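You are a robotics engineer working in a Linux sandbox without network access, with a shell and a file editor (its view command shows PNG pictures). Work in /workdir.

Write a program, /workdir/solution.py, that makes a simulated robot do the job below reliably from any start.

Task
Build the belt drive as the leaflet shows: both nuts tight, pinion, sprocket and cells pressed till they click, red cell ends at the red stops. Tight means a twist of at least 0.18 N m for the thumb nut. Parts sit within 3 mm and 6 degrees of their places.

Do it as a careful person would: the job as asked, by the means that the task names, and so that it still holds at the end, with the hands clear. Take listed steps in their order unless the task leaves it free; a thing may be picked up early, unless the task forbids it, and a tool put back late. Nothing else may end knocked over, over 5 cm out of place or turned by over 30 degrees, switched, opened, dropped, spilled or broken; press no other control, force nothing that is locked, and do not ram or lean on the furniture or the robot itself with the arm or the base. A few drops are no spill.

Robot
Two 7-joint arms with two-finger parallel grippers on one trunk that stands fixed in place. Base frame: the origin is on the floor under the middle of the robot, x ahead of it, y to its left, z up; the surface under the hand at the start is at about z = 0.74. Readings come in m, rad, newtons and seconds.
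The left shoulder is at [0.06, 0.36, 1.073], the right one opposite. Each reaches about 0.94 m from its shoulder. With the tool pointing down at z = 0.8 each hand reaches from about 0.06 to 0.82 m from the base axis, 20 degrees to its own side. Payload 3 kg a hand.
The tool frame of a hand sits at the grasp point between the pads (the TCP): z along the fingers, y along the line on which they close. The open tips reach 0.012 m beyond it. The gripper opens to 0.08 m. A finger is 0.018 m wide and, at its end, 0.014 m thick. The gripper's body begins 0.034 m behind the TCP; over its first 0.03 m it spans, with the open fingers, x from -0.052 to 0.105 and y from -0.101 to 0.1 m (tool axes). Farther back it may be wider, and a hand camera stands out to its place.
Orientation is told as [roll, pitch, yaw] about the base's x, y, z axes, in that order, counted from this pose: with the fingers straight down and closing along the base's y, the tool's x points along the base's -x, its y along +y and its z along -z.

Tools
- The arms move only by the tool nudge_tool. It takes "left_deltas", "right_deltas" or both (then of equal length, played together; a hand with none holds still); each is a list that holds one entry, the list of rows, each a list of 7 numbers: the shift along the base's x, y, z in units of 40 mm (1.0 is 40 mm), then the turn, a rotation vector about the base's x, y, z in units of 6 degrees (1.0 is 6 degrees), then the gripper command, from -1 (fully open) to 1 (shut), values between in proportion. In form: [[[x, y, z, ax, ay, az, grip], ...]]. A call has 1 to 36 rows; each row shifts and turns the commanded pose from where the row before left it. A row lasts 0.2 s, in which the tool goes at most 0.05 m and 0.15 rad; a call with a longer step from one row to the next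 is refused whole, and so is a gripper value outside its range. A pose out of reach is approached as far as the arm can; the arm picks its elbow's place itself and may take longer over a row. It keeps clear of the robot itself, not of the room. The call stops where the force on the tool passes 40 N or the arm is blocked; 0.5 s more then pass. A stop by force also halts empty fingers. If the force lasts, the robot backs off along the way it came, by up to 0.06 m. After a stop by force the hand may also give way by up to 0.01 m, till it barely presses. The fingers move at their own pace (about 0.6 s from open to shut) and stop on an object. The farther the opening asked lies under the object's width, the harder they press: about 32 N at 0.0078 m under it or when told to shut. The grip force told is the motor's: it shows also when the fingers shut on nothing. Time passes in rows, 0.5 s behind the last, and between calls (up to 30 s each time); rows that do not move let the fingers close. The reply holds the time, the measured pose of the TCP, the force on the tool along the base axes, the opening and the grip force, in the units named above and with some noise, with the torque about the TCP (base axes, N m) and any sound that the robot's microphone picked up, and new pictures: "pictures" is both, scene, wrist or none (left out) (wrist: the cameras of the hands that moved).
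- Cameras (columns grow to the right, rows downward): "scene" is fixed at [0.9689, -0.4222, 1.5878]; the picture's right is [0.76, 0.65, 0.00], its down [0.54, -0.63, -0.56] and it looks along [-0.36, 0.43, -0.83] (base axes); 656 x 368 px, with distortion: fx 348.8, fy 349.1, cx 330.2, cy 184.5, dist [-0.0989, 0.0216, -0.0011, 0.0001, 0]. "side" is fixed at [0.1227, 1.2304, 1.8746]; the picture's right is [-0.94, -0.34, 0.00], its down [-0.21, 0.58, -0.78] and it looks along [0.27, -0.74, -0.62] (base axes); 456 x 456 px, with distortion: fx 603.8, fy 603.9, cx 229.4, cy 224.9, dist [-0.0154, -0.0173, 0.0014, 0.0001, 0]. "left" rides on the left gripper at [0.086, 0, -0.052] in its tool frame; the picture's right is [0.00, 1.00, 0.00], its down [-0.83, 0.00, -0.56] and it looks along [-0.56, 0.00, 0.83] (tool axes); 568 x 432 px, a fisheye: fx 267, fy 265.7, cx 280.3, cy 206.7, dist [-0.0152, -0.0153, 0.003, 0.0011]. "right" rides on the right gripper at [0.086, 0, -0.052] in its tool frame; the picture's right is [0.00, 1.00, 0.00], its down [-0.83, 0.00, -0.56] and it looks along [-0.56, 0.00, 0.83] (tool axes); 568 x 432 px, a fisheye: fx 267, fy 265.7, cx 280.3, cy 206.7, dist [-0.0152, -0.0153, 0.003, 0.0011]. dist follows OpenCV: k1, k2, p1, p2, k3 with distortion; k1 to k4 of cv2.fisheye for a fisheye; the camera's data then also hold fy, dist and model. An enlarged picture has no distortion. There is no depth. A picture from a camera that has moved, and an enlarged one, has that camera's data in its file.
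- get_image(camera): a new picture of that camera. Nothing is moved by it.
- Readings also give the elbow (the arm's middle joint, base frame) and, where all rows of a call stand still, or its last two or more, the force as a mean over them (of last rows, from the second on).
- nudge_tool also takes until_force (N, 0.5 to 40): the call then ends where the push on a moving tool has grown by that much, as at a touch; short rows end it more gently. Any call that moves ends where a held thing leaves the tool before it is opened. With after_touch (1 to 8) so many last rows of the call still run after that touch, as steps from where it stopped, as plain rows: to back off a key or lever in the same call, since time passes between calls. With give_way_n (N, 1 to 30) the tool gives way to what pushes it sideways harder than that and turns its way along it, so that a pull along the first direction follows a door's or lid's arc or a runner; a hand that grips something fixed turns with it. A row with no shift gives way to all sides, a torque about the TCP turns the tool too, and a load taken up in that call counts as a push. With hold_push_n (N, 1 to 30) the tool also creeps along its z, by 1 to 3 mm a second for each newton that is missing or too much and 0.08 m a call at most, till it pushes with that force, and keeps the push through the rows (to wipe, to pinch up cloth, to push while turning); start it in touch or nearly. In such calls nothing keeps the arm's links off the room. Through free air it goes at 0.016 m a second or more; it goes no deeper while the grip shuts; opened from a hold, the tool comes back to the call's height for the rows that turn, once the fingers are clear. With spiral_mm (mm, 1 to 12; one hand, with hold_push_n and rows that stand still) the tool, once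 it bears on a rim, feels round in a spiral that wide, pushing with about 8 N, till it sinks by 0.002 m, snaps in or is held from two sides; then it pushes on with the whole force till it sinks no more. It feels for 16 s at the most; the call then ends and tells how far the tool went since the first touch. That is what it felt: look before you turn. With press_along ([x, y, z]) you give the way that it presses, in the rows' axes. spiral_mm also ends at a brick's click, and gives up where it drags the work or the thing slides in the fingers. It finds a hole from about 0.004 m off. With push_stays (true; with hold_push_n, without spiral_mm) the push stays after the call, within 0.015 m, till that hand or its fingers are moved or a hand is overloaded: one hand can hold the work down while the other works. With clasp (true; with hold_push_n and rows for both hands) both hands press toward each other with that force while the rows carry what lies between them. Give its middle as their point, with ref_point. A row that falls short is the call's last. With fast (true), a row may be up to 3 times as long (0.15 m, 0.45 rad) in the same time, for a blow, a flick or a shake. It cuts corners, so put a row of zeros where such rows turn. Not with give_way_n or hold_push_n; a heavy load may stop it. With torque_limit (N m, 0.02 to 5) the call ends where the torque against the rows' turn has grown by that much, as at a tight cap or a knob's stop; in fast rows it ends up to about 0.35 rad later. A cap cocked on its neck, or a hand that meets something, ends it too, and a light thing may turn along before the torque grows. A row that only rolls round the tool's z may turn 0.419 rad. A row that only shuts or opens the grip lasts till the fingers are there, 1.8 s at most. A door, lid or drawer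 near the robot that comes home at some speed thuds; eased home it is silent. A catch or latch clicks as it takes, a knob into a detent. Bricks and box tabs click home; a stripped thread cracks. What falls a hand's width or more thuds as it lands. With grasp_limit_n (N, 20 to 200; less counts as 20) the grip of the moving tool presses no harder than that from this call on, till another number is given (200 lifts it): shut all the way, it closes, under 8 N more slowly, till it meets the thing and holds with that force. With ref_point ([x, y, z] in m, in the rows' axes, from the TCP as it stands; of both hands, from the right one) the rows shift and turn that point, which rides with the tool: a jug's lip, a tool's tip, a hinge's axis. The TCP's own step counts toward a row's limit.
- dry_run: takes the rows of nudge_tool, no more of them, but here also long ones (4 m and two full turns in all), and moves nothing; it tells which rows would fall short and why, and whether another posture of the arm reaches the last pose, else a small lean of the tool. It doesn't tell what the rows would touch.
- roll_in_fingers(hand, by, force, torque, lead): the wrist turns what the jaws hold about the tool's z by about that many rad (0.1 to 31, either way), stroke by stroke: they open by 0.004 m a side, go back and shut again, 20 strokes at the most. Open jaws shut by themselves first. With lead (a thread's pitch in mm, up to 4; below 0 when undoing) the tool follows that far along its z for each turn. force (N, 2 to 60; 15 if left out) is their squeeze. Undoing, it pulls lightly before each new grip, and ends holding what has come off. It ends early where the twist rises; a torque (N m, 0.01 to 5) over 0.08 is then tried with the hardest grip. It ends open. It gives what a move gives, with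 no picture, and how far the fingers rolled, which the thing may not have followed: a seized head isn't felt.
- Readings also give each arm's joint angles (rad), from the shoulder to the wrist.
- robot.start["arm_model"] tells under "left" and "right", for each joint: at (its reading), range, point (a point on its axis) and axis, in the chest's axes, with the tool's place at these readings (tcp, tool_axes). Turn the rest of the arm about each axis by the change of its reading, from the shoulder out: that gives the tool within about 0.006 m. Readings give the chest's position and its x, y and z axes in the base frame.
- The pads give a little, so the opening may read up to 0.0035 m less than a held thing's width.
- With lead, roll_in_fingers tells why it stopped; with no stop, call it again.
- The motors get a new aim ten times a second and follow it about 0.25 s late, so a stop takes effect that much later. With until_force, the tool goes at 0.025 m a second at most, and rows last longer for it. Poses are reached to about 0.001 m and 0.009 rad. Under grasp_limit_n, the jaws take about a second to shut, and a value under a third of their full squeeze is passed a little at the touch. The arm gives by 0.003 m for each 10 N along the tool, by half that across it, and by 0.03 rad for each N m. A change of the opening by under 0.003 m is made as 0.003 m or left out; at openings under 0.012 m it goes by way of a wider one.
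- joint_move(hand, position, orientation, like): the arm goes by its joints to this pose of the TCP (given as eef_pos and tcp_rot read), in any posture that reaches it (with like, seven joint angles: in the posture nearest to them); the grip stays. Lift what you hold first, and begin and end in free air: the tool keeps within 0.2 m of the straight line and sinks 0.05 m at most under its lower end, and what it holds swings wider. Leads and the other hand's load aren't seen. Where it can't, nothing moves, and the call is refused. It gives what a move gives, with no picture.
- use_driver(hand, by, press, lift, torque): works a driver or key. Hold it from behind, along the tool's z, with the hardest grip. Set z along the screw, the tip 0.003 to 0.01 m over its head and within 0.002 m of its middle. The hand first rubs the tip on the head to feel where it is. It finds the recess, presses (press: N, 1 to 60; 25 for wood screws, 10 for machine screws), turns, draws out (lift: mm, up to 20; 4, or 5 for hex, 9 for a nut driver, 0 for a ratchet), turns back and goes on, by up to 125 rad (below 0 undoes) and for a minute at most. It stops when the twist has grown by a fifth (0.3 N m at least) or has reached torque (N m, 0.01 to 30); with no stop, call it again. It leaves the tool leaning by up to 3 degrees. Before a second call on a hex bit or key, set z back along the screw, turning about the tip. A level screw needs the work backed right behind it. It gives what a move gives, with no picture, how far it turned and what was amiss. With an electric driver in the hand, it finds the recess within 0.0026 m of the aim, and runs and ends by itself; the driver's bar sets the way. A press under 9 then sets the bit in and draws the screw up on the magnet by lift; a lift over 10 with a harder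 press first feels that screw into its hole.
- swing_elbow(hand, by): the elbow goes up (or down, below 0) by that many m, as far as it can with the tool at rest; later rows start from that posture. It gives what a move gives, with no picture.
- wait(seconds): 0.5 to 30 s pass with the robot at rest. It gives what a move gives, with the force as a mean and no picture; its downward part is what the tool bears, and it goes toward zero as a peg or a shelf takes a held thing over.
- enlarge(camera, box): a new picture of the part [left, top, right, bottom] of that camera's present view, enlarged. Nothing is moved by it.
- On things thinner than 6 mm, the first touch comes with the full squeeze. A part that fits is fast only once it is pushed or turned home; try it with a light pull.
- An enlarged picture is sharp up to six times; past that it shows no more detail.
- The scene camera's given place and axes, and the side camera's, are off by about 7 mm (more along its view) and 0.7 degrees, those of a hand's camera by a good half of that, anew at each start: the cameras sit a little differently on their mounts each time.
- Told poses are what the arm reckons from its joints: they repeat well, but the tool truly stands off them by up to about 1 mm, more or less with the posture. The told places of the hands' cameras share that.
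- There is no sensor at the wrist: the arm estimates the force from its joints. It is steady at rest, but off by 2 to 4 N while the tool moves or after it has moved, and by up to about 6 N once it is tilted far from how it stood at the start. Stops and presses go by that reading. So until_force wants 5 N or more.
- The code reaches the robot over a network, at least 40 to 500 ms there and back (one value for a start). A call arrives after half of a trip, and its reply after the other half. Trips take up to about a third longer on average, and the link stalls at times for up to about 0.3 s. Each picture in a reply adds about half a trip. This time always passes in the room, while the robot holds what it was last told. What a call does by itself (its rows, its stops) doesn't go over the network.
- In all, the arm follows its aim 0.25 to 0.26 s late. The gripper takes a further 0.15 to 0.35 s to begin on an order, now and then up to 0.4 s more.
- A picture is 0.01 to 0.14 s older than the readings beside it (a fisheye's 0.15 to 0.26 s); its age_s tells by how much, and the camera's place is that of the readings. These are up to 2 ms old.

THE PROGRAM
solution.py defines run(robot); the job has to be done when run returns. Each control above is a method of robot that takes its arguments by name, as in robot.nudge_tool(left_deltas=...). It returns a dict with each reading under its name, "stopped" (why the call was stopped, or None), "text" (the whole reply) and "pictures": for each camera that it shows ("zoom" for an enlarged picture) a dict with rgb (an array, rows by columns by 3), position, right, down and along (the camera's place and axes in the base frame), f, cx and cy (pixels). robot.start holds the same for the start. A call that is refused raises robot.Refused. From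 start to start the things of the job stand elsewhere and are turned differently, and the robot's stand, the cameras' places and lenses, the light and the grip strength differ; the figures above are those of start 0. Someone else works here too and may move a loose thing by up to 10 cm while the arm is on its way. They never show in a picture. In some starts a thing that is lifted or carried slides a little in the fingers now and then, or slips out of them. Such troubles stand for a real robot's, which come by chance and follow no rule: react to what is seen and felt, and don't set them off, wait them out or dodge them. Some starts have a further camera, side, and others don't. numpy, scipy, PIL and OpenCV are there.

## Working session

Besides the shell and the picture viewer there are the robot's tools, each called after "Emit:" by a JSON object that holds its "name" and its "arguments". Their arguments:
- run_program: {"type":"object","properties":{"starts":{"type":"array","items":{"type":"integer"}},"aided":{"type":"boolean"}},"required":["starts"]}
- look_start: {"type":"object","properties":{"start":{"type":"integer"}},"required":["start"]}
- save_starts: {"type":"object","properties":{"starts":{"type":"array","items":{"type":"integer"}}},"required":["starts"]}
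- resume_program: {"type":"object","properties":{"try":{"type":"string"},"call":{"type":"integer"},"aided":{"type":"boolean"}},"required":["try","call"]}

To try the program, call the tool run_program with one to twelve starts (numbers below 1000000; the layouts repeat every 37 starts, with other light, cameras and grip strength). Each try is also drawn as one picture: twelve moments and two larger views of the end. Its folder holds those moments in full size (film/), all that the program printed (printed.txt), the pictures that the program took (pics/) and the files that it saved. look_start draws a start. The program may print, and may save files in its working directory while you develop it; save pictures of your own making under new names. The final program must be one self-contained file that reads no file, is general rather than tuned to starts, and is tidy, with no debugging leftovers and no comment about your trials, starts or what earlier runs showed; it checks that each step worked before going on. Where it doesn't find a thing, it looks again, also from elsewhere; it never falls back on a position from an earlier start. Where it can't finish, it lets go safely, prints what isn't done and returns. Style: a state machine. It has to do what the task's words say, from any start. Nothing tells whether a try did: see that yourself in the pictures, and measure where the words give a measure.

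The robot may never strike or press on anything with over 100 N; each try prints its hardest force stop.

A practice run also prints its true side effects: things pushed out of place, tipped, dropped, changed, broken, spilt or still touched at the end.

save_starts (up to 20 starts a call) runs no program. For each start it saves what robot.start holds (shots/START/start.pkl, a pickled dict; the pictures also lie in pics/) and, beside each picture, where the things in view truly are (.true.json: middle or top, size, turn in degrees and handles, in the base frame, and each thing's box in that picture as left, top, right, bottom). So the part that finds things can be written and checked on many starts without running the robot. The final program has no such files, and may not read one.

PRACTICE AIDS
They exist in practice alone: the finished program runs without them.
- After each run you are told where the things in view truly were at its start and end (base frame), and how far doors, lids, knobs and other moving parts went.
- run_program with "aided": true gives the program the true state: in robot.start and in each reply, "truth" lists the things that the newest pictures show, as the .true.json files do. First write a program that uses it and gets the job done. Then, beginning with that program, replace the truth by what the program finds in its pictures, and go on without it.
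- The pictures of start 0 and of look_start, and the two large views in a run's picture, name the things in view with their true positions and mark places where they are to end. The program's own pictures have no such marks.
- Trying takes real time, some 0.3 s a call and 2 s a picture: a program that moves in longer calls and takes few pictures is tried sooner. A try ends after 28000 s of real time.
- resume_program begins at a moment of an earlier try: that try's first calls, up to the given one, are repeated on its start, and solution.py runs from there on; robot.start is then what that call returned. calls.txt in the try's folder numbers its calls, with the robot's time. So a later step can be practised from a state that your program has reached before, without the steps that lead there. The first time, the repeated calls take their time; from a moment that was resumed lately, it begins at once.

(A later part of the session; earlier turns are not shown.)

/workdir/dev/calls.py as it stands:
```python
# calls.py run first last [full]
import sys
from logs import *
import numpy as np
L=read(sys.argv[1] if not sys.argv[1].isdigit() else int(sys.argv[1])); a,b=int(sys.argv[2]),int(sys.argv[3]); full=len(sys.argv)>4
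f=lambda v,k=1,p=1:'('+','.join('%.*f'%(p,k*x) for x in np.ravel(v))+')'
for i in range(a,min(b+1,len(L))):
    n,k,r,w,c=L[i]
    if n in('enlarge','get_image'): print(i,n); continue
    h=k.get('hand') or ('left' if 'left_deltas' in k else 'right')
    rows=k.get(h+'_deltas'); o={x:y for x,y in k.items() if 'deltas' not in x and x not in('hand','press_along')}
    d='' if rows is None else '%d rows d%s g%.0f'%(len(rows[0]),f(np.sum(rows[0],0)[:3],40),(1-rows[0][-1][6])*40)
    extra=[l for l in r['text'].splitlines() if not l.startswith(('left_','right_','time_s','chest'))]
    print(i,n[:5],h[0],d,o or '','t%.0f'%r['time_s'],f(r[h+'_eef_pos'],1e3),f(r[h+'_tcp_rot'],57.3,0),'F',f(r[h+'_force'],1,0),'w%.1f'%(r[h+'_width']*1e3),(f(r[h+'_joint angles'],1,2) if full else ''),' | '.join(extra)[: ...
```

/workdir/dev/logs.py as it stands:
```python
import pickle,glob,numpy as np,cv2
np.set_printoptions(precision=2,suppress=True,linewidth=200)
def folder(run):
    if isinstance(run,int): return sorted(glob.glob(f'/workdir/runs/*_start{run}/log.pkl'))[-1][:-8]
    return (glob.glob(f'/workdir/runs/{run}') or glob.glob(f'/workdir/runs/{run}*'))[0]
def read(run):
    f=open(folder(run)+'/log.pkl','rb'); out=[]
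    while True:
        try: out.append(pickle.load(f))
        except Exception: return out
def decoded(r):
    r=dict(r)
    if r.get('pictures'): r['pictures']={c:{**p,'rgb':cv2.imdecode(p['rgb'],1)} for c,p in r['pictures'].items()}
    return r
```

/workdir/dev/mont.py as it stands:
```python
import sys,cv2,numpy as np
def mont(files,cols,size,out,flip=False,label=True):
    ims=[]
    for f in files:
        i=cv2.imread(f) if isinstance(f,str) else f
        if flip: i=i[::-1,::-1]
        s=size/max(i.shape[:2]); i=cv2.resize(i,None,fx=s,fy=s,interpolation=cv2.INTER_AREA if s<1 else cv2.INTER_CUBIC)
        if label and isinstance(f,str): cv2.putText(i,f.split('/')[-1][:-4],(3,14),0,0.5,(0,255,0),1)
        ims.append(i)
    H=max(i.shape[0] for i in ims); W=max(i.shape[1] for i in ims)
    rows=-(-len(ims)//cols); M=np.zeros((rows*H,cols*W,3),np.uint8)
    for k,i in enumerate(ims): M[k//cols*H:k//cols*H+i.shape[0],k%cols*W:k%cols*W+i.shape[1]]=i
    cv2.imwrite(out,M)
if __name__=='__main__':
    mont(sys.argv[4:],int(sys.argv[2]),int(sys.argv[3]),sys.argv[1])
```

```bash
cd /workdir; cat src/60_plan.py src/65_pilot.py; cat dev/rec.py dev/mk.sh dev/replay.py
```

```text
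# ------------------------------------------------------------------------------ planning

SPARE_OPENING, BACK_OFF = 8, 20
STAGING_COST, PUSHING_COST = 12, 20
SPINS = np.array([pose(rotation=turn(Z * angle * DEG)) for angle in np.arange(0, 360, 7.5)])


@dataclass(frozen=True, eq=False)
class Grasp:
    """The tool's pose in the part's frame, the width between the pads, and the lean in degrees.

    The lean is infinite for a part that is held by its ends.  With a skew, the closing pads
    first turn the lying part by that much about the vertical.
    """
    tool: np.ndarray
    width: float
    lean: float
    cost: float = 0.0
    skew: float = 0.0

    @property
    def opening(self):
        if math.isinf(self.lean):
            return self.width + SPARE_OPENING + 2 * bool(self.skew)
        return (self.width + 18 * abs(math.sin(self.skew))) / math.cos(self.skew) + SPARE_OPENING

    def fits(self, opening):
        """Whether shut fingers stand as far apart as they do on the part."""
        return -4 < opening - self.width < 3


def pinch(contact, attitude):
    return pose(contact, attitude @ POINTING_DOWN) @ pose(-PAD_CENTRE * Z)


def dip(lean, room):
    """How far leaning fingers are drawn back, so that their corners clear what lies under them."""
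    return max(0.0, (12 - PAD_CENTRE) * abs(math.cos(lean * DEG)) + 9 * abs(math.sin(lean * DEG)) - room + 1.5)


def bridge_grasps():
    for y, yaw, lean, roll in itertools.product((0, 47, -47, 88, -88), (90, -90), range(-50, 51, 10), (0, 6, -6)):
        attitude = turn(Y * roll * DEG) @ turn(Z * yaw * DEG) @ turn(Y * lean * DEG)
        contact = (0, y, BRIDGE.heights[0] + dip(lean, 7))
        yield Grasp(pinch(contact, attitude), BRIDGE.width, lean, (y / 70) ** 2 + abs(roll) / 4)


def standing_grasps(kind, upright):
    most = 30 if kind.disc else 170
    for (rank, height), lean, back in itertools.product(enumerate(kind.heights), range(-most, most + 1, 10), (0, 3.5)):
        if upright or kind.reversible:
            contact = height + max(back, dip(lean, height - kind.disc))
        else:
            contact = height - max(back, dip(lean, kind.length - height))
        yield Grasp(pinch(contact * Z, turn(Y * lean * DEG)), kind.width, lean, 0.5 * rank + 2 * back)


def lying_grasps(kind):
    slender = kind.length > 2 * kind.width
    skews = (0, 20, -20, 32, -32, 40, -40, 48, -48) if slender else (0,)
    leans = (*range(-170, 171, 10), 45, -45, 135, -135)
    for (rank, height), lean, back, skew in itertools.product(enumerate(kind.heights), leans, (0, 2.5), skews):
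        if not (skew and (back or abs(height - kind.length / 2) > 1)):
            contact = (np.sign(lean) * max(back, dip(lean - 90, kind.width / 2)), 0, height)
            cost = 0.5 * rank + back + abs(skew) / 8
            yield Grasp(pinch(contact, turn(Y * lean * DEG)), kind.width, lean, cost, skew * DEG)
    if slender:
        slants = ((0, 0), (4, 0), (-4, 0), (0, 14), (0, -14), (0, 26), (0, -26))
        for back, (aside, skew), yaw in itertools.product((3, 6), slants, (90, -90)):
            tool = pinch((back, aside, kind.length / 2), turn(Y * 90 * DEG) @ turn(Z * yaw * DEG))
            yield Grasp(tool, kind.length, math.inf, (back + abs(aside)) / 2 + abs(skew) / 6, skew * DEG)


def grasps(kind, place):
    if kind is BRIDGE:
        return bridge_grasps()
    return standing_grasps(kind, place[2, 2] > 0) if abs(place[2, 2]) > 0.75 else lying_grasps(kind)


def same_places(kind, place, flips=False):
    """All frames in which a part looks as it does at this place, the first with its y level."""
    if kind is BRIDGE:
        return place[None]
    up = place[2, :3]
    frames = place @ pose(rotation=turn(Z * math.atan2(up[1], up[0]) * (abs(up[2]) < 0.9999))) @ SPINS
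    if flips and kind.reversible:
        return np.concatenate([frames, frames @ pose(kind.length * Z, turn(X * math.pi))])
    return frames


def backed_off(tools, distance=BACK_OFF):
    return tools @ pose(-distance * Z)


def near(tools, tool, distance, angle):
    return ((np.linalg.norm(tools[..., :3, 3] - tool[:3, 3], axis=-1) < distance)
            & ((tools[..., :3, :3] * tool[:3, :3]).sum((-1, -2)) > 1 + 2 * math.cos(angle)))


def reluctance(tools, here, spoiled):
    """A hand prefers poses near its present one, and avoids those at which something went wrong."""
    return 1.0 * ~near(tools, here, 110, 10 * DEG) + sum(8.0 * near(tools, tool, 8, 20 * DEG) for tool in spoiled)


@dataclass
class Choice:
    """A pose of the tool, how far above it the hand has to stop, and what it costs."""
    tool: np.ndarray = None
    lift: float = 0.0
    cost: float = math.inf


def choose(arm, relief, tools, grasp, costs=0.0, drop=0.0):
    """The best of some tool poses at which the fingers can close or open on a part, and back off."""
    def needed_lift(some, berth):
        return np.max([np.zeros(len(some)), -relief.clearance(some, grasp.opening, berth),
                       -relief.clearance(some, grasp.width, berth),
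                       -relief.clearance(backed_off(some), grasp.opening, berth)], axis=0)

    costs = costs + arm.strain(tools)
    order = np.argsort(costs)[:np.isfinite(costs).sum()]
    order = order[relief.gaps(tools[order], finger_points(round(grasp.opening)), TIGHT[0]) > -drop]
    best = Choice()
    for batch in map(list, itertools.batched(order, 8)):
        if costs[batch[0]] >= best.cost:
            break
        for berth, extra in ((TIGHT, 5.0), (FAIR, 1.5), (ROOMY, 0.0)):
            lift = needed_lift(tools[batch], berth)
            cost = np.where(lift > drop, np.inf, costs[batch] + extra + lift / 30)
            index = cost.argmin()
            if cost[index] < best.cost:
                best = Choice(tools[batch[index]], float(lift[index]), float(cost[index]))
            if np.isinf(cost[index]):
                break
    return best


def choose_seat(arm, relief, step, seat, grasp):
    """How the hand can bring a part that it holds like this to its seat."""
    if abs(grasp.lean) > step.lean + 2 or (step.kind is NUT and math.hypot(*grasp.tool[:2, 3]) > 1.5):
        return Choice()
    tools = same_places(step.kind, shifted(seat, step.rest * Z)) @ grasp.tool
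    costs = 1.0 * ~near(tools, arm.pose, math.inf, 5 * DEG) if arm.load else 0.0
    return choose(arm, relief, tools, replace(grasp, skew=0), costs, step.drop)


def free_spots(arm, bench, relief):
    """A few clear, flat spots near the arm for setting a part down."""
    spots = apply(bench.plate, grid(np.arange(-240, 80, 20), arm.side * np.arange(0, 330, 20), [0]).reshape(-1, 3))
    spots[:, 2] = bench.floor(spots)
    spots = spots[np.argsort(np.linalg.norm(spots - apply(bench.plate, (-110, 170 * arm.side, 0)), axis=1))]
    disc, chosen = np.c_[28 * sunflower(60), np.zeros(60)], []
    for spot in spots:
        clear = relief.gaps(pose(spot)[None], disc, 12)[0] > -1 and np.ptp(bench.floor(spot + 1.4 * disc)) < 1
        if clear and all(np.linalg.norm(spot - other) > 70 for other in chosen):
            chosen.append(spot)
    return chosen[:3]


def choose_stage(arm, relief, kind, spots, grasp):
    """How the hand can set a part down to take it anew: so that it will right itself, or else lying."""
    tilts = [] if kind is CELL else [(0, 0)]
    if kind not in (CELL, BRIDGE):
        tipping = math.atan2(kind.shape.solids[0].radius, kind.length / 2)
        tilts += [(share * tipping, 4 * abs(share)) for share in (0.3, -0.3, 0.55, -0.55)]
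    if kind is not BRIDGE:
        tilts += [(side * 90 * DEG, 3 if kind is CELL else 3 + STAGING_COST) for side in (-1, 1)]
    places, costs = [], []
    for spot, (tilt, cost) in itertools.product(spots, tilts):
        offsets = (kind.shape.points - kind.shape.middle) @ turn(Y * tilt).T
        place = pose(-offsets[:, 2].min() * Z, turn(Y * tilt)) @ pose(-kind.shape.middle)
        places.append(pose(spot) @ SPINS[::3] @ place)
        costs += [cost] * len(SPINS[::3])
    if not places:
        return Choice()
    tools = np.concatenate(places) @ grasp.tool
    return choose(arm, relief, tools, replace(grasp, skew=0), np.array(costs), drop=1.0)


@dataclass
class Plan:
    part: Part = None
    arm: Arm = None
    grasp: Grasp = None
    pick: np.ndarray = None
    cost: float = math.inf
    push: np.ndarray = None


def plan_pick(arms, bench, part, step, spoiled=()):
    """The best way to pick a part up: for its seat if that can be done, else for setting it down anew."""
    relief, frames, best = bench.relief(but=part), same_places(part.kind, part.pose, flips=True), Plan(part)
    for arm in arms:
        spots, here = free_spots(arm, bench, relief), arm.pose
        far_side = 1.5 * (arm.side * apply(inverse(bench.plate), part.middle)[1] < -20)
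        for grasp in sorted(grasps(part.kind, part.pose), key=lambda grasp: grasp.cost + abs(grasp.lean) / 100):
            if grasp.cost + far_side >= best.cost:
                continue
            tools = turned_about(part.middle, turn(Z * grasp.skew)) @ frames @ grasp.tool
            costs = grasp.cost + far_side + reluctance(tools, here, spoiled)
            if (costs + arm.strain(tools)).min() >= best.cost:
                continue
            pick = choose(arm, relief, tools, grasp, costs)
            if pick.cost >= best.cost:
                continue
            cost = pick.cost + choose_seat(arm, relief, step, bench.plate @ step.seat, grasp).cost
            if pick.cost + STAGING_COST < min(cost, best.cost):
                cost = min(cost, pick.cost + STAGING_COST + choose_stage(arm, relief, part.kind, spots, grasp).cost)
            if cost < best.cost:
                best = Plan(part, arm, grasp, pick.tool, cost)
    return best


@functools.cache
def pushing_poses(opening):
    """Poses of the hand with the toe of a finger, or of both if shut, at the origin, to push along x; and their costs."""
    tools, costs, tips = [], [], finger_points(opening)
    for yaw, lean, roll in itertools.product(range(0, 360, 15), range(-40, 41, 10), range(-36, 37, 6)):
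        attitude = turn(Z * yaw * DEG) @ turn(X * roll * DEG) @ turn(Y * lean * DEG) @ POINTING_DOWN
        for pusher in (tips[tips[:, 1] > 0], tips[tips[:, 1] < 0]) if opening else (tips,):
            points = pusher @ attitude.T
            toe = points[points[:, 2] < points[:, 2].min() + 6]
            tools.append(pose(-np.array([toe[:, 0].max(), toe[:, 1].mean(), toe[:, 2].min()]), attitude))
            costs.append(3 * abs(math.sin(2 * yaw * DEG)) + 8 * max(0, -attitude[0, 2]) + 40 / (np.ptp(toe[:, 1]) + 1))
    return np.array(tools), np.array(costs)


def pushes(arm, part, reliefs, way, spoiled):
    """The ways in which a finger can come down behind a part to push it: cost, tool, opening, and room to rise."""
    everything, _, alone = reliefs
    frame = pose((*part.middle[:2], part.points[:, 2].min() + 1), turn(Z * math.atan2(way[1], way[0])))
    breadth = np.ptp(apply(inverse(frame), part.points)[:, 1])
    asides = (0, 9, -9, 18, -18) if breadth > 35 and abs(part.pose[2, 2]) < 0.5 else (0,)
    for opening, aside, behind in itertools.product((0, FULL_OPENING), asides, (8, 12, 22, 32)):
        poses, costs = pushing_poses(opening)
        tools = frame @ pose((-behind, aside, 0)) @ poses
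        costs = costs + arm.strain(tools) + behind / 20 + abs(aside) / 8
        best = np.argsort(costs)[:(costs < 30).sum()]
        best = best[everything.gaps(tools[best], BODY_POINTS[::50], FAIR[1]) > -8][:300]
        tools, costs = tools[best], costs[best]
        tools[:, 2, 3] += 1 - everything.clearance(tools, opening, FAIR)
        bites = -alone.gaps(pose(behind * way) @ tools, finger_points(opening), 1)
        costs += np.maximum(10 - bites, 0) + reluctance(tools, arm.pose, spoiled)
        yield from ((cost, tool, opening) for cost, tool in zip(costs[bites > 4], tools[bites > 4]))


def plan_push(arms, bench, part, step, spoiled):
    """The best way to push a cramped part to where it can be taken, or at least toward the plate."""
    reliefs = bench.relief(), bench.relief(but=part), Relief([part], -math.inf)
    start, core, best = part.pose, 0.75 * part.shape.points + 0.25 * part.shape.middle, Plan(part)
    lying = abs(start[2, 2]) < 0.5
    for eighth, arm in itertools.product(range(8), arms):
        way = turn(Z * (lying * math.atan2(start[1, 2], start[0, 2]) + eighth * 45 * DEG)) @ X
        inward = unit(bench.plate[:3, 3] - part.middle) @ way
        options = sorted(pushes(arm, part, reliefs, way, spoiled), key=lambda option: option[0])
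        for distance in (15, 35, 65):
            strokes = np.array([pose(shift * way) for shift in ticks(5, distance + 5, 5)])
            if reliefs[1].gaps(strokes[:-1] @ start, core, 1).min() < -1.5:
                break
            while options and (np.isinf(arm.strain(strokes[-1] @ options[0][1]))
                               or reliefs[1].clearance(strokes @ options[0][1], options[0][2], FAIR).min() < 0):
                options.pop(0)
            if not options:
                break
            cost, tool, opening = options[0]
            cost = PUSHING_COST + cost / 2 + 2 * lying * (eighth % 2) - inward * distance / 30
            if cost < best.cost:
                end = strokes[-2] @ start
                part.pose = shifted(end, -max(0, reliefs[1].gaps(end[None], part.shape.points, 1)[0]) * Z)
                cost += min(plan_pick(arms, bench, part, step).cost, 50 if inward > 0.3 else math.inf) / 3
                part.pose = start
            if cost < best.cost:
                best = Plan(part, arm, Grasp(None, opening, 0), tool, cost, strokes[-1, :3, 3])
    return best


def plan_for(arms, bench, parts, step, spoiled):
    """The best plan for any of some parts."""
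    plans = [plan_pick(arms, bench, part, step, spoiled) for part in parts]
    if min(plan.cost for plan in plans) > PUSHING_COST + 5:
        plans += [plan_push(arms, bench, part, step, spoiled) for part in parts]
    return min(plans, key=lambda plan: plan.cost)


class Pilot:
    """Takes the hands over the bench without touching anything."""

    def __init__(self, arms, bench):
        self.arms, self.bench = arms, bench

    def headroom(self, arm, tools):
        """How far the hand and its load could sink from the worst of some poses."""
        relief, tools = self.bench.relief(), np.array(tools)
        gaps = [relief.clearance(tools, opening, ROOMY) for opening in ticks(*sorted((arm.opening, arm.asked_opening)), 30)]
        if arm.load:
            gaps.append(relief.gaps(tools @ arm.load.pose, arm.load.shape.points, ROOMY[0]))
        return np.min(gaps)

    def hover(self, arm, tool):
        """The pose, raised till the hand and its load are well clear of everything."""
        return shifted(tool, max(0, 5 - self.headroom(arm, [tool])) * Z)

    def fly(self, arm, goal, tolerance=2.0):
        """Up, across and down to a pose in free air."""
        def raised(tool, level):
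            return shifted(tool, max(0, level - tool[2, 3]) * Z)

        start = arm.pose
        level = min(start[2, 3], goal[2, 3])
        if not near(start, goal, 90, 20 * DEG):
            level = max(level, self.bench.plate[2, 3] + 80)
        across = [shifted(tool, (level - tool[2, 3]) * Z) for tool in arm.route([goal], pace=15)]
        level += max(0, 4 - self.headroom(arm, across))
        corners = [raised(tool, level) for tool in (start, goal) if tool[2, 3] < level - 0.5]
        arm.move(*corners, goal, tolerance=tolerance)

    def park(self, arm):
        """Takes a hand out of the way, to a place high above the board's end."""
        home = pose((680, self.bench.plate[1, 3] + 430 * arm.side, 1000), POINTING_DOWN)
        if arm.miss(home) > 30:
            self.fly(arm, home, tolerance=20)
        if arm.twist > 0.4:
            arm.straighten(home[:3, 3])

    def travel(self, arm, goal, tolerance=2.0):
        for other in self.arms:
            if other is not arm or arm.twist > 1.8:
                self.park(other)
        self.fly(arm, goal, tolerance)

    def approach(self, arm, *goals):
        """Comes down on the first goal from above and feels its way on; tells whether it touched something."""
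        self.travel(arm, self.hover(arm, goals[0]), tolerance=0.8)
        return arm.feel_towards(*goals)

    def parallel_vantages(self, arm, tool):
        """Pairs of poses with the same attitude to measure from: one off to a side, and one at the pose given."""
        def awkwardness(option):
            return option[2, 3] / 20 + min(arm.strain(option), 50)

        sideways, main = unit(tool[:3, 1] * (1, 1, 0)), self.hover(arm, tool)
        options = [self.hover(arm, arm.within_reach(shifted(tool, 20 * Z + side * 55 * sideways))) for side in (-1, 1)]
        return [[option, main] for option in sorted(options, key=awkwardness)]

    def crossed_vantages(self, arm, thing):
        """Pairs of upright poses over a thing that are a quarter turn apart, the least turn from here first."""
        over = pose((*thing.middle[:2], thing.points[:, 2].max() + 30))
        tools = [self.hover(arm, arm.within_reach(tool)) for tool in over @ SPINS[::6] @ pose(rotation=POINTING_DOWN)]
        pairs = [sorted((tool, tools[index - 2]), key=arm.turn_to) for index, tool in enumerate(tools)]
        return sorted(pairs, key=lambda pair: arm.turn_to(pair[1]))

    def clearest_views(self, arm, pairs, thing):
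        """Close pictures of a thing from that pair of poses which shows it best, an earlier pair for choice."""
        def flaw(tool):
            seen = arm.view_from(tool).sees(thing.points, self.bench.screens(but=thing)).mean()
            return max(0.0, 0.95 - seen) + min(arm.strain(tool), 100) / 100

        flaws = [0.02 * rank + sum(map(flaw, pair)) for rank, pair in enumerate(pairs)]
        return self.close_views(arm, pairs[np.argmin(flaws)], thing.points)

    def close_views(self, arm, vantages, points):
        views = []
        for vantage in vantages:
            self.travel(arm, vantage)
            views.append(arm.look_closely(points))
        return views

    def wide_views(self, arm, vantages):
        views = []
        for vantage in vantages:
            self.travel(arm, self.hover(arm, arm.within_reach(vantage)), tolerance=8)
            views.append(arm.look())
        return views




# ---- development only: record everything
import pickle, time, sys, io, os, glob
class Recorder:
    def __init__(s, robot):
        s.robot, s.start, s.Refused, s.n, s.t0 = robot, robot.start, robot.Refused, 0, time.time()
        s.f = open('log.pkl', 'wb'); s.put('start', {}, robot.start)
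    def put(s, name, k, r):
        r = dict(r)
        if r.get('pictures'): r['pictures'] = {c: {**p, 'rgb': cv2.imencode('.jpg', np.asarray(p['rgb']), [cv2.IMWRITE_JPEG_QUALITY, 97, cv2.IMWRITE_JPEG_SAMPLING_FACTOR, cv2.IMWRITE_JPEG_SAMPLING_FACTOR_444])[1]} for c, p in r['pictures'].items()}
        pickle.dump((name, k, r, time.time() - s.t0, time.process_time()), s.f); s.f.flush()
    def __getattr__(s, name):
        def call(**k):
            r = getattr(s.robot, name)(**k); s.n += 1; s.put(name, k, r); return r
        return call
def _consts():
    d = {'kind:' + k.name: k for k in KIT}; d.update({'shape:' + k.name: k.shape for k in KIT}); d.update({f'step{i}': s for i, s in enumerate(STEPS)})
    d.update(LEAFLET=LEAFLET, BASKET=BASKET, PLATE=PLATE)
    d.update({'class:' + n: c for n, c in globals().items() if isinstance(c, type) and c.__module__ == __name__})
    return d
def freeze(job):
    names = {id(v): k for k, v in _consts().items()}; names[id(job.link.robot)] = 'robot'
    class P(pickle.Pickler):
        def persistent_id(s, o): return names.get(id(o))
    job.link.readings.pop('pictures', None)
    for a in job.arms: a.picture = {**a.picture, 'rgb': np.broadcast_to(np.uint8(0), np.shape(a.picture['rgb']))[:, :, :0]}
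    b = io.BytesIO(); P(b).dump(job); return b.getvalue()
def thaw(data, robot):
    d = _consts(); d['robot'] = robot
    class U(pickle.Unpickler):
        def persistent_load(s, k): return d[k]
    return U(io.BytesIO(data)).load()
def _f(v): return '(' + ','.join('%.1f' % x for x in np.ravel(v)) + ')'
def _tilt(T): return angle_between(T[:3, 2], Z) / DEG
def _diff(shape, a, b): return _f(apply(a, shape.middle) - apply(b, shape.middle)) + ' rot' + _f(rotation_vector(a[:3, :3] @ b[:3, :3].T) / DEG)
def spy(owner, name, show):
    get = owner.get if isinstance(owner, dict) else lambda n: getattr(owner, n)
    f = get(name)
    def g(*a, **k):
        r = f(*a, **k); t = show(r, *a, **k)
        if t: print('     ', t, flush=True)
        return r
    if isinstance(owner, dict): owner[name] = g
    else: setattr(owner, name, g)
def _after(l, c, k, r):
    h = k['hand']
    if c == 'joint_move': return 'straighten %s %s' % (h, _f(r[h + '_joint angles']))
    t = l.robot.get_image(camera=h).get('truth') or [] if 'truth' in l.robot.start else []
    p = np.array(r[h + '_eef_pos']) * 1e3
    return 'roll %s %s %s' % (_f(p), ' '.join(x[-28:] for x in r['text'].splitlines() if x.startswith(('fingers', 'stopped', 'heard'))), [(_f(np.array(x['centre']) * 1e3), x.get('yaw'), x.get('tilt')) for x in t if x['name'] == 'thumb nut' and x['centre'][2] > .8])
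def instrument():
    G = globals()
    if __name__ != 'full':
        import builtins
        spyfile = open('spy.txt', 'w')
        def both(*a, **k):
            builtins.print(*a, file=spyfile, flush=True)
            if not a[0].startswith(('[', ' ', 'Done')): builtins.print(str(a[0])[:90])
        G['print'] = both
    spy(Link, 'call', lambda r, l, c, **k: c in ('roll_in_fingers', 'joint_move') and _after(l, c, k, r))
    spy(Bench, 'find_again', lambda r, b, p, v: 'seen %s %.2f at %s tilt %.1f moved %s' % (p.kind.name, r.score, _f(apply(inverse(b.plate) @ r.pose, p.shape.middle)), _tilt(r.pose), _f(apply(r.pose, p.shape.middle) - p.middle)))
    spy(Bench, 'find_on_seat', lambda r, b, st, seat, v: 'seated? %.2f %s' % (r.score, _diff(st.kind.shape, r.pose, seat)))
    spy(Bench, 'measure_seat', lambda r, b, st, v: 'seat ' + _diff(st.kind.shape, r, b.plate @ st.seat))
    spy(Bench, 'find_parts', lambda r, b, *a, **k: 'missing %s' % [k.name for k in b.missing()])
    spy(G, 'find_in_hand', lambda r, k, e, *a: 'in hand %.2f %s' % (r.score, _diff(k.shape, r.pose, e)))
    spy(G, 'calibrate', lambda r, *a: 'plate %s %.2f' % (_f(r.pose[:3, 3]), r.support))
    spy(G, 'plan_for', lambda r, *a, **k: r.arm and ('' if r.push is None else 'PUSH ' + _f(r.push)) + 'plan %s cost %.1f lean %.0f skew %.0f tilt %.0f st %.0f' % (r.arm.name, r.cost, r.grasp.lean, r.grasp.skew / DEG, 180 - _tilt(r.pick), r.arm.posture(r.pick)[0]) or 'no plan')
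    spy(Arm, 'feel_towards', lambda r, a, *g, **k: r and 'touch, off by %s' % _f(a.pose[:3, 3] - g[-1][:3, 3]))
    spy(Arm, 'push_down', lambda r, a, f, *g, **k: 'push %s %s z %.1f clicks %d %s' % (f, k, a.pose[2, 3], a.link.clicks, r['stopped'] or ''))
    out = open('states.pkl', 'wb')
    for name in STATES:
        def wrap(f):
            @functools.wraps(f)
            def g(job):
                rec = job.link.robot
                print('[%d] %s t%.0f' % (rec.n, f.__name__, job.link.readings['time_s']), flush=True)
                pickle.dump((rec.n, f.__name__, freeze(job)), out); out.flush()
                return f(job)
            return g
        setattr(Job, name, wrap(getattr(Job, name)))
STATES = [n for n in 'find_plate survey search_for_part choose_part inspect pick_up set_down aim insert release press tighten verify recover finish push_out regrip'.split() if hasattr(Job, n)]
def states(folder):
    f = open(folder + '/states.pkl', 'rb'); out = []
    while True:
        try: out.append(pickle.load(f))
        except Exception: return out
def run(robot):
    rec = Recorder(robot); instrument()
    if RESUME:
        folder, n, name = RESUME[:3]
        data = [d for k, s, d in states(glob.glob('/workdir/runs/' + folder)[0]) if k == n and s == name][-1]
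        job = thaw(data, rec); job.link.readings.update(robot.start)
        if len(RESUME) > 3: job.steps = job.steps[:RESUME[3]]
        job.run(getattr(job, name))
    else:
        job = Job(rec); job.steps = job.steps[:NSTEPS] if isinstance(NSTEPS, int) else [STEPS[i] for i in NSTEPS]; job.run(job.find_plate)
    if TWIST and not job.steps and 'truth' in robot.start: twist_test(job)
def twist_test(job):
    arm = job.arms[0]
    tools = np.array([job.bench.plate @ in_row(POST_Y, 79) @ pose(rotation=attitude_of(0 * Z, a * DEG)) for a in (90, -90, 0)]); T = tools[arm.strain(tools).argmin()]
    yaw = lambda: [x['yaw'] for x in job.link.robot.get_image(camera=arm.name)['truth'] if x['name'] == 'thumb nut' and abs(x['centre'][1] * 1e3 - T[1, 3]) < 9]
    arm.set_fingers(36); job.pilot.approach(arm, shifted(T, 25 * Z), T); out = [yaw()]
    for by, tq in ((-1.0, 0.8), (2, 0.05), (2, 0.12), (2, 0.18), (2, 0.27), (2, 0.27), (2, 0.4), (2, 0.6), (2, 1.0)):
        t = job.link.robot.roll_in_fingers(hand=arm.name, by=by, lead=math.copysign(1, by), torque=tq); job.link.readings.update(t)
        print('  TW', by, tq, yaw(), ' | '.join(x[:150] for x in t['text'].splitlines() if x.startswith(('fingers', 'stopped', 'heard'))))
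        arm.asked_opening = arm.opening
    print('  TW0', out); arm.set_fingers(36); arm.move(shifted(arm.pose, 30 * Z)); job.pilot.park(arm)
TWIST = False
NSTEPS = 99
RESUME = None
#!/bin/bash
# mk.sh [python line appended]
cd /workdir && python3 dev/build.py && cat dev/core.py dev/rec.py > solution.py && echo "$1" >> solution.py && cat dev/core.py dev/rec.py > dev/full.py && python3 -c "import solution" && echo built
import full, functools
from full import *
from full import _f as F_,_diff as D_,_tilt as T_
from logs import *
from mont import mont
class Run:
    """a recorded try: its states and the pictures taken in each"""
    def __init__(s,run):
        s.dir=folder(run); s.name=s.dir.split('/')[-1]; s.L=read(run); s.S=states(s.dir)
    def job(s,k): return thaw(s.S[k][2],None)
    def where(s,name): return [k for k,x in enumerate(s.S) if x[1]==name]
    def views(s,k,job=None):
        job=job or s.job(k); n0=s.S[k][0]; n1=s.S[k+1][0] if k+1<len(s.S) else len(s.L)-1; out=[]
        for n,kw,r,*_ in s.L[n0+1:n1+1]:
            job.link.readings.update(r)
            if n in('enlarge','get_image'):
                a=next(a for a in job.arms if a.name==kw['camera']); p=decoded(r)['pictures']; v=a.view(p.get('zoom') or p[a.name]); v.arm=a; out.append(v)
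        return job,out
def draw(v,things,col=(255,0,255),sp=1.5):
    im=v.rgb[:,:,::-1].copy()
    for n,(shape,T) in enumerate(things):
        P,_,_=shape.outline(apply(inverse(T),v.eye),sp); P=apply(T,P); P=P[v.sees(P)]
        for a in v.project(P): cv2.circle(im,tuple(np.int32(a*16)),22,[col,(0,255,0),(0,255,255)][n%3],-1,cv2.LINE_AA,4)
    return im
```

```bash
cd /workdir/dev; grep -n "" ../runs/023_start177/spy.txt | sed -n '45,100p' | cut -c1-170; python3 calls.py 023_start177 180 203 | cut -c1-260
```

```text
45:      seen cell 0.81 at (-180.2,-81.3,-13.1) tilt 90.0 moved (-0.6,-1.6,1.0)
46:      plan right cost 0.3 lean 90 skew 0 tilt 0 st 522
47:[135] pick_up t266
48:[141] aim t276
49:      in hand 0.74 (0.6,0.2,1.0) rot(-0.0,0.2,-0.1)
50:      seat (-0.0,-0.4,0.7) rot(0.0,-0.0,-0.2)
51:[147] insert t284
52:[156] release t297
53:[159] press t302
54:      push 20 {} z 790.7 clicks 2 
55:[166] verify t317
56:      seated? 0.80 (0.2,0.8,-0.1) rot(0.0,-0.0,0.1)
57:Done: press the second cell in.
58:[171] choose_part t327
59:      plan left cost 17.9 lean -45 skew 0 tilt 45 st 432
60:[171] inspect t327
61:      seen motor 0.57 at (-165.6,78.4,-7.9) tilt 90.0 moved (1.3,0.3,-0.9)
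62:      plan left cost 17.9 lean -45 skew 0 tilt 45 st 432
63:[176] pick_up t347
64:[183] aim t367
65:[183] set_down t367
66:[191] choose_part t384
67:      plan left cost 2.5 lean 0 skew 0 tilt 0 st 495
68:[191] inspect t384
69:Trouble in 'inspect': the left arm did not reach its goal.
70:[195] recover t390
71:Trouble in 'recover': the left arm did not reach its goal.
72:[203] recover t401
73:Trouble in 'recover': the left arm did not reach its goal.
74:[212] recover t413
75:Trouble in 'recover': the left arm did not reach its goal.
76:[221] recover t423
77:Trouble in 'recover': the left arm did not reach its goal.
78:[230] recover t434
79:Trouble in 'recover': the left arm did not reach its goal.
80:[239] recover t445
81:Trouble in 'recover': the left arm did not reach its goal.
82:[248] recover t456
83:Trouble in 'recover': the left arm did not reach its goal.
84:[257] recover t467
85:Trouble in 'recover': the left arm did not reach its goal.
86:[266] recover t477
87:Trouble in 'recover': the left arm did not reach its goal.
88:[275] recover t489
89:Trouble in 'recover': the left arm did not reach its goal.
90:[284] recover t499
91:Trouble in 'recover': the left arm did not reach its goal.
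92:[293] recover t509
93:Trouble in 'recover': the left arm did not reach its goal.
94:[302] recover t519
95:Trouble in 'recover': the left arm did not reach its goal.
96:[311] recover t529
97:Trouble in 'recover': the left arm did not reach its goal.
98:[320] recover t539
99:Trouble in 'recover': the left arm did not reach its goal.
100:[329] recover t549
180 nudge l 1 rows d(0.4,-0.8,0.2) g36  t362 (519.5,171.9,772.2) (0,45,-179) F (1,3,-1) w35.5  left joints allow a turn about the tool's z of: [4.189, -3.665]
181 nudge l 8 rows d(14.2,0.2,-14.1) g36 {'until_force': 7} t364 (533.8,172.0,757.8) (0,45,-179) F (1,3,2) w35.5  left joints allow a turn about the tool's z of: [4.189, -3.665]
182 nudge l 1 rows d(0.0,0.0,0.0) g0  t366 (533.9,172.1,758.0) (-1,45,-180) F (2,4,1) w27.0  left joints allow a turn about the tool's z of: [4.189, -3.665]
183 nudge l 5 rows d(0.0,0.0,12.0) g0 {'until_force': 7} t367 (533.5,171.7,770.2) (-1,45,-180) F (3,3,-1) w27.0  left joints allow a turn about the tool's z of: [4.189, -3.665]
184 nudge l 31 rows d(93.2,104.2,18.3) g0  t374 (627.1,276.2,788.0) (0,-35,-45) F (1,1,-1) w27.0  left joints allow a turn about the tool's z of: [5.411, -4.363]
185 nudge l 1 rows d(-0.4,-0.3,0.5) g0  t376 (626.1,276.6,788.4) (-0,-35,-45) F (1,2,-1) w27.0  left joints allow a turn about the tool's z of: [5.411, -4.363]
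186 nudge l 1 rows d(0.6,-0.7,0.1) g0  t376 (626.7,275.7,789.1) (-0,-35,-45) F (1,2,-1) w27.0  left joints allow a turn about the tool's z of: [5.411, -4.363]
187 nudge l 1 rows d(0.0,0.2,-0.6) g0  t377 (626.8,275.4,787.9) (-0,-35,-45) F (0,2,-1) w27.0  left joints allow a turn about the tool's z of: [5.411, -4.363]
188 nudge l 2 rows d(-0.1,0.5,0.6) g0 {'until_force': 7} t378 (626.7,276.6,788.5) (0,-36,-45) F (-0,3,-2) w27.0  left joints allow a turn about the tool's z of: [5.411, -4.363]
189 nudge l 7 rows d(0.0,-0.7,-7.0) g0 {'until_force': 7} t381 (627.1,276.1,782.6) (-0,-35,-45) F (1,2,1) w27.0  left joints allow a turn about the tool's z of: [5.411, -5.934]
190 nudge l 1 rows d(0.0,0.0,0.0) g36  t382 (627.1,276.0,781.4) (-0,-35,-45) F (1,1,-0) w35.9  left joints allow a turn about the tool's z of: [5.411, -5.934]
191 nudge l 5 rows d(-8.0,8.1,16.4) g36  t384 (618.6,284.0,798.3) (-0,-35,-45) F (3,1,-2) w35.9  left joints allow a turn about the tool's z of: [5.411, -4.363]
192 nudge l 13 rows d(-28.3,-48.9,33.7) g80  t387 (603.5,259.0,840.2) (0,-17,-45) F (1,2,-1) w79.5  left hand out of reach, approached as far as the arm can: row 8 (row 8: joint 6, 7 at its end (1 is at the shoulder); short by 0.005 m and 0.052 rad) | left joi
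193 nudge l 5 rows d(-13.2,-23.9,-8.2) g80  t388 (600.7,257.2,838.7) (1,-17,-45) F (2,2,-1) w79.5  left hand out of reach, approached as far as the arm can: row 2 (row 2: joint 6, 7 at its end (1 is at the shoulder); short by 0.005 m and 0.07 rad) | left joint
194 nudge l 5 rows d(-10.4,-22.1,-6.7) g80  t389 (598.1,256.1,836.6) (1,-16,-45) F (2,2,0) w79.5  left hand out of reach, approached as far as the arm can: row 2 (row 2: joint 6, 7 at its end (1 is at the shoulder); short by 0.005 m and 0.052 rad) | left joint
195 nudge l 4 rows d(-7.8,-21.0,-4.6) g80  t390 (595.9,254.5,835.0) (1,-15,-45) F (1,1,-1) w79.5  left hand out of reach, approached as far as the arm can: row 2 (row 2: joint 6, 7 at its end (1 is at the shoulder); short by 0.006 m and 0.087 rad) | left joint
196 nudge l 1 rows d(0.0,0.0,0.0) g80  t391 (596.1,255.0,835.2) (1,-15,-45) F (1,2,-1) w79.5  left joints allow a turn about the tool's z of: [5.76, 0.0]
197 nudge l 5 rows d(-4.1,3.4,19.3) g80  t393 (589.8,257.8,852.1) (2,-16,-46) F (3,1,-3) w79.5  left joints allow a turn about the tool's z of: [0.0, 0.0]
198 nudge l 3 rows d(2.2,0.6,2.4) g80  t395 (590.8,258.8,853.0) (2,-16,-45) F (2,0,-2) w79.5  left joints allow a turn about the tool's z of: [5.76, 0.0]
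199 nudge l 2 rows d(1.2,-0.4,1.5) g80  t396 (590.9,258.6,854.2) (2,-16,-45) F (2,0,-2) w79.5  left joints allow a turn about the tool's z of: [5.76, 0.0]
200 nudge l 10 rows d(89.1,264.7,145.8) g80  t398 (590.9,258.4,853.0) (2,-16,-45) F (2,1,-1) w79.5  left hand out of reach, approached as far as the arm can: row 1 (row 1: joint 6, 7 at its end (1 is at the shoulder); short by 0.014 m and 0.035 rad) | left joi
201 nudge l 10 rows d(89.1,264.9,147.0) g80  t399 (591.3,264.3,855.6) (2,-16,-45) F (2,0,-2) w79.5  left hand out of reach, approached as far as the arm can: row 1 (row 1: joint 6, 7 at its end (1 is at the shoulder); short by 0.007 m and 0.017 rad) | left joi
202 nudge l 10 rows d(88.7,259.0,144.4) g80  t400 (592.2,270.0,857.6) (2,-16,-43) F (3,-2,-2) w79.5  left hand out of reach, approached as far as the arm can: row 1 (row 1: joint 6, 7 at its end (1 is at the shoulder); short by 0.007 m and 0.017 rad) | left jo
203 nudge l 10 rows d(87.8,253.3,142.4) g80  t401 (592.5,275.0,858.9) (2,-16,-43) F (3,-2,-1) w79.5  left hand out of reach, approached as far as the arm can: row 1 (row 1: joint 6, 7 at its end (1 is at the shoulder); short by 0.007 m and 0.017 rad) | left jo
```

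```bash
cd /workdir/dev; grep -n "" ../runs/023_start157/spy.txt | sed -n '1,80p' | cut -c1-170; cat calls.py
```

```text
1:[2] find_plate t0
2:[6] survey t4
3:      plate (658.1,-55.7,761.0) 0.73
4:      plate (658.4,-56.3,761.0) 0.78
5:      missing []
6:[48] choose_part t63
7:      plan right cost 18.2 lean inf skew 0 tilt 2 st 616
8:[48] inspect t63
9:      seen cell 0.70 at (75.5,-147.4,-5.5) tilt 90.0 moved (-0.4,0.2,-1.1)
10:      plan right cost 17.2 lean inf skew 0 tilt 0 st 612
11:[52] pick_up t102
12:[63] aim t118
13:[63] set_down t118
14:      touch, off by (-0.4,-0.2,3.3)
15:[68] choose_part t130
16:      plan right cost 2.6 lean 90 skew 0 tilt 0 st 393
17:[68] inspect t130
18:      seen cell 0.74 at (-181.6,-99.8,-13.7) tilt 90.0 moved (-1.2,0.4,0.4)
19:      plan right cost 1.6 lean 90 skew 0 tilt 0 st 392
20:[72] pick_up t139
21:[81] aim t152
22:      in hand 0.76 (-0.2,0.6,-0.3) rot(-0.0,0.4,0.2)
23:      seat (-1.1,-0.6,-0.4) rot(-0.0,-0.0,-0.1)
24:[87] insert t157
25:[95] release t167
26:[98] press t172
27:      push 20 {} z 789.8 clicks 1 
28:[106] verify t186
29:      seated? 0.71 (0.2,0.5,0.5) rot(0.0,0.0,-0.9)
30:Done: press the first cell in.
31:[111] choose_part t196
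32:      PUSH (17.6,67.8,0.0)plan right cost 25.3 lean 0 skew 0 tilt 16 st 650
33:[111] inspect t196
34:      seen cell 0.86 at (152.1,-327.1,-5.2) tilt 90.0 moved (2.1,-0.4,-0.4)
35:      PUSH (18.2,67.6,0.0)plan right cost 24.9 lean 0 skew 0 tilt 16 st 653
36:[115] push_out t234
37:[123] search_for_part t274
38:      missing []
39:[129] choose_part t282
40:      plan right cost 24.4 lean -110 skew 48 tilt 8 st 690
41:[129] inspect t282
42:      seen cell 0.87 at (180.8,-266.5,-9.7) tilt 102.5 moved (1.3,-0.1,-2.4)
43:      plan right cost 23.2 lean -110 skew 48 tilt 10 st 681
44:[133] pick_up t296
45:[142] aim t310
46:      in hand 0.93 (8.7,0.6,4.6) rot(0.1,20.8,0.2)
47:[150] set_down t324
48:Trouble in 'set_down': there is no way to set the cell down.
49:[150] recover t324
50:[151] aim t326
51:[151] set_down t326
52:Trouble in 'set_down': there is no way to set the cell down.
53:[151] recover t326
54:[152] set_down t327
55:Trouble in 'set_down': there is no way to set the cell down.
56:[152] recover t327
57:[153] aim t328
58:[153] set_down t328
59:Trouble in 'set_down': there is no way to set the cell down.
60:[153] recover t328
61:[154] aim t329
62:[154] set_down t329
63:Trouble in 'set_down': there is no way to set the cell down.
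64:[154] recover t329
65:[155] set_down t330
66:Trouble in 'set_down': there is no way to set the cell down.
67:[155] recover t330
68:[156] aim t331
69:[156] set_down t331
70:Trouble in 'set_down': there is no way to set the cell down.
71:[156] recover t331
72:[157] aim t332
73:[157] set_down t332
74:Trouble in 'set_down': there is no way to set the cell down.
75:[157] recover t332
76:[158] set_down t333
77:Trouble in 'set_down': there is no way to set the cell down.
78:[158] recover t333
79:[159] aim t334
80:[159] set_down t334
# calls.py run first last [full]
import sys
from logs import *
import numpy as np
L=read(sys.argv[1] if not sys.argv[1].isdigit() else int(sys.argv[1])); a,b=int(sys.argv[2]),int(sys.argv[3]); full=len(sys.argv)>4
f=lambda v,k=1,p=1:'('+','.join('%.*f'%(p,k*x) for x in np.ravel(v))+')'
for i in range(a,min(b+1,len(L))):
    n,k,r,w,c=L[i]
    if n in('enlarge','get_image'): print(i,n); continue
    h=k.get('hand') or ('left' if 'left_deltas' in k else 'right')
    rows=k.get(h+'_deltas'); o={x:y for x,y in k.items() if 'deltas' not in x and x not in('hand','press_along')}
    d='' if rows is None else '%d rows d%s g%.0f'%(len(rows[0]),f(np.sum(rows[0],0)[:3],40),(1-rows[0][-1][6])*40)
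    extra=[l for l in r['text'].splitlines() if not l.startswith(('left_','right_','time_s','chest'))]
    print(i,n[:5],h[0],d,o or '','t%.0f'%r['time_s'],f(r[h+'_eef_pos'],1e3),f(r[h+'_tcp_rot'],57.3,0),'F',f(r[h+'_force'],1,0),'w%.1f'%(r[h+'_width']*1e3),(f(r[h+'_joint angles'],1,2) if full else ''),' | '.join(extra)[:420 if full else 260])
```

```bash
cd /workdir/dev; python3 calls.py 023_start177 170 204 full | cut -c1-175; python3 - <<'E'
from logs import *
import numpy as np
L=read('023_start177')
m=L[0][2]['arm_model']
for h in m:
    print(h)
    for k,v in m[h].items(): print('  ',k,np.round(v,3).tolist())
E
```

```text
170 nudge r 20 rows d(-0.5,-0.6,-4.5) g80  t327 (669.0,130.7,808.3) (-0,-0,45) F (-0,-1,0) w79.9 (0.53,1.14,0.27,0.97,-0.29,1.06,0.00) right joints allow a turn about the tool
171 enlarge
172 nudge r 18 rows d(11.0,-467.4,191.7) g80  t337 (679.5,-336.9,999.6) (0,-0,-0) F (-1,0,-0) w79.9 (-0.08,0.28,0.12,1.88,-0.04,0.97,0.07) right joints allow a turn about the 
173 nudge l 17 rows d(-138.5,-350.4,-202.2) g80  t342 (541.6,171.5,798.0) (0,0,-0) F (1,1,-1) w79.9 (0.34,0.42,0.03,2.32,-0.03,0.40,0.39) left joints allow a turn about the to
174 enlarge
175 nudge l 22 rows d(0.2,0.4,0.0) g80  t347 (541.4,171.8,797.7) (0,-0,-90) F (0,1,-1) w79.9 (0.08,0.44,0.26,2.32,-0.27,0.41,-1.01) left joints allow a turn about the tool's z
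176 enlarge
177 nudge l 1 rows d(0.0,0.0,0.0) g36  t354 (541.4,171.9,797.9) (0,-0,-90) F (0,1,-1) w35.5 (0.08,0.44,0.26,2.32,-0.27,0.41,-1.01) left joints allow a turn about the tool's z 
178 nudge l 27 rows d(-21.9,-0.0,-25.7) g36  t360 (519.6,171.0,772.7) (0,45,-179) F (0,4,-1) w35.5 (0.53,0.46,-0.10,2.37,-2.52,0.49,-0.20) left joints allow a turn about the t
179 nudge l 1 rows d(-0.1,0.9,-0.5) g36  t361 (519.1,172.7,772.0) (0,45,-179) F (1,4,-1) w35.5 (0.53,0.46,-0.10,2.37,-2.52,0.49,-0.20) left joints allow a turn about the tool'
180 nudge l 1 rows d(0.4,-0.8,0.2) g36  t362 (519.5,171.9,772.2) (0,45,-179) F (1,3,-1) w35.5 (0.53,0.46,-0.10,2.37,-2.52,0.49,-0.20) left joints allow a turn about the tool's
181 nudge l 8 rows d(14.2,0.2,-14.1) g36 {'until_force': 7} t364 (533.8,172.0,757.8) (0,45,-179) F (1,3,2) w35.5 (0.51,0.53,-0.10,2.31,-2.54,0.49,-0.19) left joints allow a tu
182 nudge l 1 rows d(0.0,0.0,0.0) g0  t366 (533.9,172.1,758.0) (-1,45,-180) F (2,4,1) w27.0 (0.52,0.52,-0.10,2.31,-2.52,0.49,-0.20) left joints allow a turn about the tool's z
183 nudge l 5 rows d(0.0,0.0,12.0) g0 {'until_force': 7} t367 (533.5,171.7,770.2) (-1,45,-180) F (3,3,-1) w27.0 (0.52,0.49,-0.11,2.32,-2.51,0.47,-0.23) left joints allow a tur
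184 nudge l 31 rows d(93.2,104.2,18.3) g0  t374 (627.1,276.2,788.0) (0,-35,-45) F (1,1,-1) w27.0 (-0.55,0.83,0.44,1.93,-2.09,-0.24,1.06) left joints allow a turn about the too
185 nudge l 1 rows d(-0.4,-0.3,0.5) g0  t376 (626.1,276.6,788.4) (-0,-35,-45) F (1,2,-1) w27.0 (-0.55,0.83,0.44,1.93,-2.09,-0.24,1.06) left joints allow a turn about the tool'
186 nudge l 1 rows d(0.6,-0.7,0.1) g0  t376 (626.7,275.7,789.1) (-0,-35,-45) F (1,2,-1) w27.0 (-0.55,0.82,0.44,1.93,-2.09,-0.25,1.06) left joints allow a turn about the tool's
187 nudge l 1 rows d(0.0,0.2,-0.6) g0  t377 (626.8,275.4,787.9) (-0,-35,-45) F (0,2,-1) w27.0 (-0.55,0.83,0.44,1.93,-2.09,-0.24,1.06) left joints allow a turn about the tool's
188 nudge l 2 rows d(-0.1,0.5,0.6) g0 {'until_force': 7} t378 (626.7,276.6,788.5) (0,-36,-45) F (-0,3,-2) w27.0 (-0.58,0.84,0.47,1.94,-2.10,-0.23,1.04) left joints allow a tur
189 nudge l 7 rows d(0.0,-0.7,-7.0) g0 {'until_force': 7} t381 (627.1,276.1,782.6) (-0,-35,-45) F (1,2,1) w27.0 (-0.55,0.84,0.43,1.92,-2.08,-0.24,1.05) left joints allow a tur
190 nudge l 1 rows d(0.0,0.0,0.0) g36  t382 (627.1,276.0,781.4) (-0,-35,-45) F (1,1,-0) w35.9 (-0.55,0.85,0.44,1.92,-2.09,-0.24,1.04) left joints allow a turn about the tool's
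191 nudge l 5 rows d(-8.0,8.1,16.4) g36  t384 (618.6,284.0,798.3) (-0,-35,-45) F (3,1,-2) w35.9 (-0.56,0.79,0.43,1.97,-2.08,-0.27,1.05) left joints allow a turn about the tool
192 nudge l 13 rows d(-28.3,-48.9,33.7) g80  t387 (603.5,259.0,840.2) (0,-17,-45) F (1,2,-1) w79.5 (0.10,0.66,-0.06,1.72,-2.70,-0.57,2.06) left hand out of reach, approached a
193 nudge l 5 rows d(-13.2,-23.9,-8.2) g80  t388 (600.7,257.2,838.7) (1,-17,-45) F (2,2,-1) w79.5 (0.12,0.66,-0.07,1.73,-2.71,-0.57,2.08) left hand out of reach, approached as
194 nudge l 5 rows d(-10.4,-22.1,-6.7) g80  t389 (598.1,256.1,836.6) (1,-16,-45) F (2,2,0) w79.5 (0.15,0.66,-0.09,1.73,-2.71,-0.57,2.09) left hand out of reach, approached as 
195 nudge l 4 rows d(-7.8,-21.0,-4.6) g80  t390 (595.9,254.5,835.0) (1,-15,-45) F (1,1,-1) w79.5 (0.19,0.66,-0.13,1.74,-2.70,-0.56,2.09) left hand out of reach, approached as 
196 nudge l 1 rows d(0.0,0.0,0.0) g80  t391 (596.1,255.0,835.2) (1,-15,-45) F (1,2,-1) w79.5 (0.19,0.66,-0.13,1.74,-2.70,-0.57,2.09) left joints allow a turn about the tool's 
197 nudge l 5 rows d(-4.1,3.4,19.3) g80  t393 (589.8,257.8,852.1) (2,-16,-46) F (3,1,-3) w79.5 (0.20,0.61,-0.15,1.78,-2.70,-0.57,2.09) left joints allow a turn about the tool'
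198 nudge l 3 rows d(2.2,0.6,2.4) g80  t395 (590.8,258.8,853.0) (2,-16,-45) F (2,0,-2) w79.5 (0.18,0.60,-0.14,1.78,-2.69,-0.57,2.08) left joints allow a turn about the tool's 
199 nudge l 2 rows d(1.2,-0.4,1.5) g80  t396 (590.9,258.6,854.2) (2,-16,-45) F (2,0,-2) w79.5 (0.18,0.60,-0.14,1.78,-2.69,-0.57,2.08) left joints allow a turn about the tool's
200 nudge l 10 rows d(89.1,264.7,145.8) g80  t398 (590.9,258.4,853.0) (2,-16,-45) F (2,1,-1) w79.5 (0.18,0.60,-0.14,1.78,-2.69,-0.57,2.08) left hand out of reach, approached a
201 nudge l 10 rows d(89.1,264.9,147.0) g80  t399 (591.3,264.3,855.6) (2,-16,-45) F (2,0,-2) w79.5 (0.18,0.60,-0.15,1.79,-2.69,-0.57,2.08) left hand out of reach, approached a
202 nudge l 10 rows d(88.7,259.0,144.4) g80  t400 (592.2,270.0,857.6) (2,-16,-43) F (3,-2,-2) w79.5 (0.18,0.59,-0.15,1.79,-2.69,-0.58,2.09) left hand out of reach, approached 
203 nudge l 10 rows d(87.8,253.3,142.4) g80  t401 (592.5,275.0,858.9) (2,-16,-43) F (3,-2,-1) w79.5 (0.17,0.59,-0.16,1.79,-2.68,-0.58,2.08) left hand out of reach, approached 
204 nudge l 1 rows d(0.0,0.0,0.0) g80  t402 (592.5,275.0,858.9) (2,-16,-43) F (3,-2,-1) w79.5 (0.17,0.59,-0.16,1.79,-2.68,-0.58,2.08) left joints allow a turn about the tool's
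left
   at [-0.015, -0.374, 0.091, 2.425, 0.037, 1.088, 0.053]
   range [[-2.862, 2.862], [-1.728, 1.728], [-2.862, 2.862], [0.105, 3.037], [-2.862, 2.862], [-0.576, 3.124], [-3.648, 2.077]]
   point [[0.06, 0.36, 0.0], [0.06, 0.36, 0.0], [-0.056, 0.358, 0.294], [0.021, 0.352, 0.324], [0.399, 0.329, 0.219], [0.399, 0.329, 0.219], [0.487, 0.324, 0.113]]
   axis [[0.0, 0.0, -1.0], [-0.015, 1.0, 0.0], [0.366, 0.006, -0.931], [0.069, 0.997, 0.033], [-0.885, 0.046, 0.463], [0.052, 0.999, 0.0], [-0.002, -0.0, 1.0]]Traceback (most recent call last):
  File "<stdin>", line 7, in <module>
    return _wrapfunc(a, 'round', decimals=decimals, out=out)
    return _wrapit(obj, method, *args, **kwds)
    result = getattr(arr, method)(*args, **kwds)
numpy._core._exceptions._UFuncOutputCastingError: Cannot cast ufunc 'multiply' output from dtype('float64') to dtype('bool') with casting rule 'same_kind'
```

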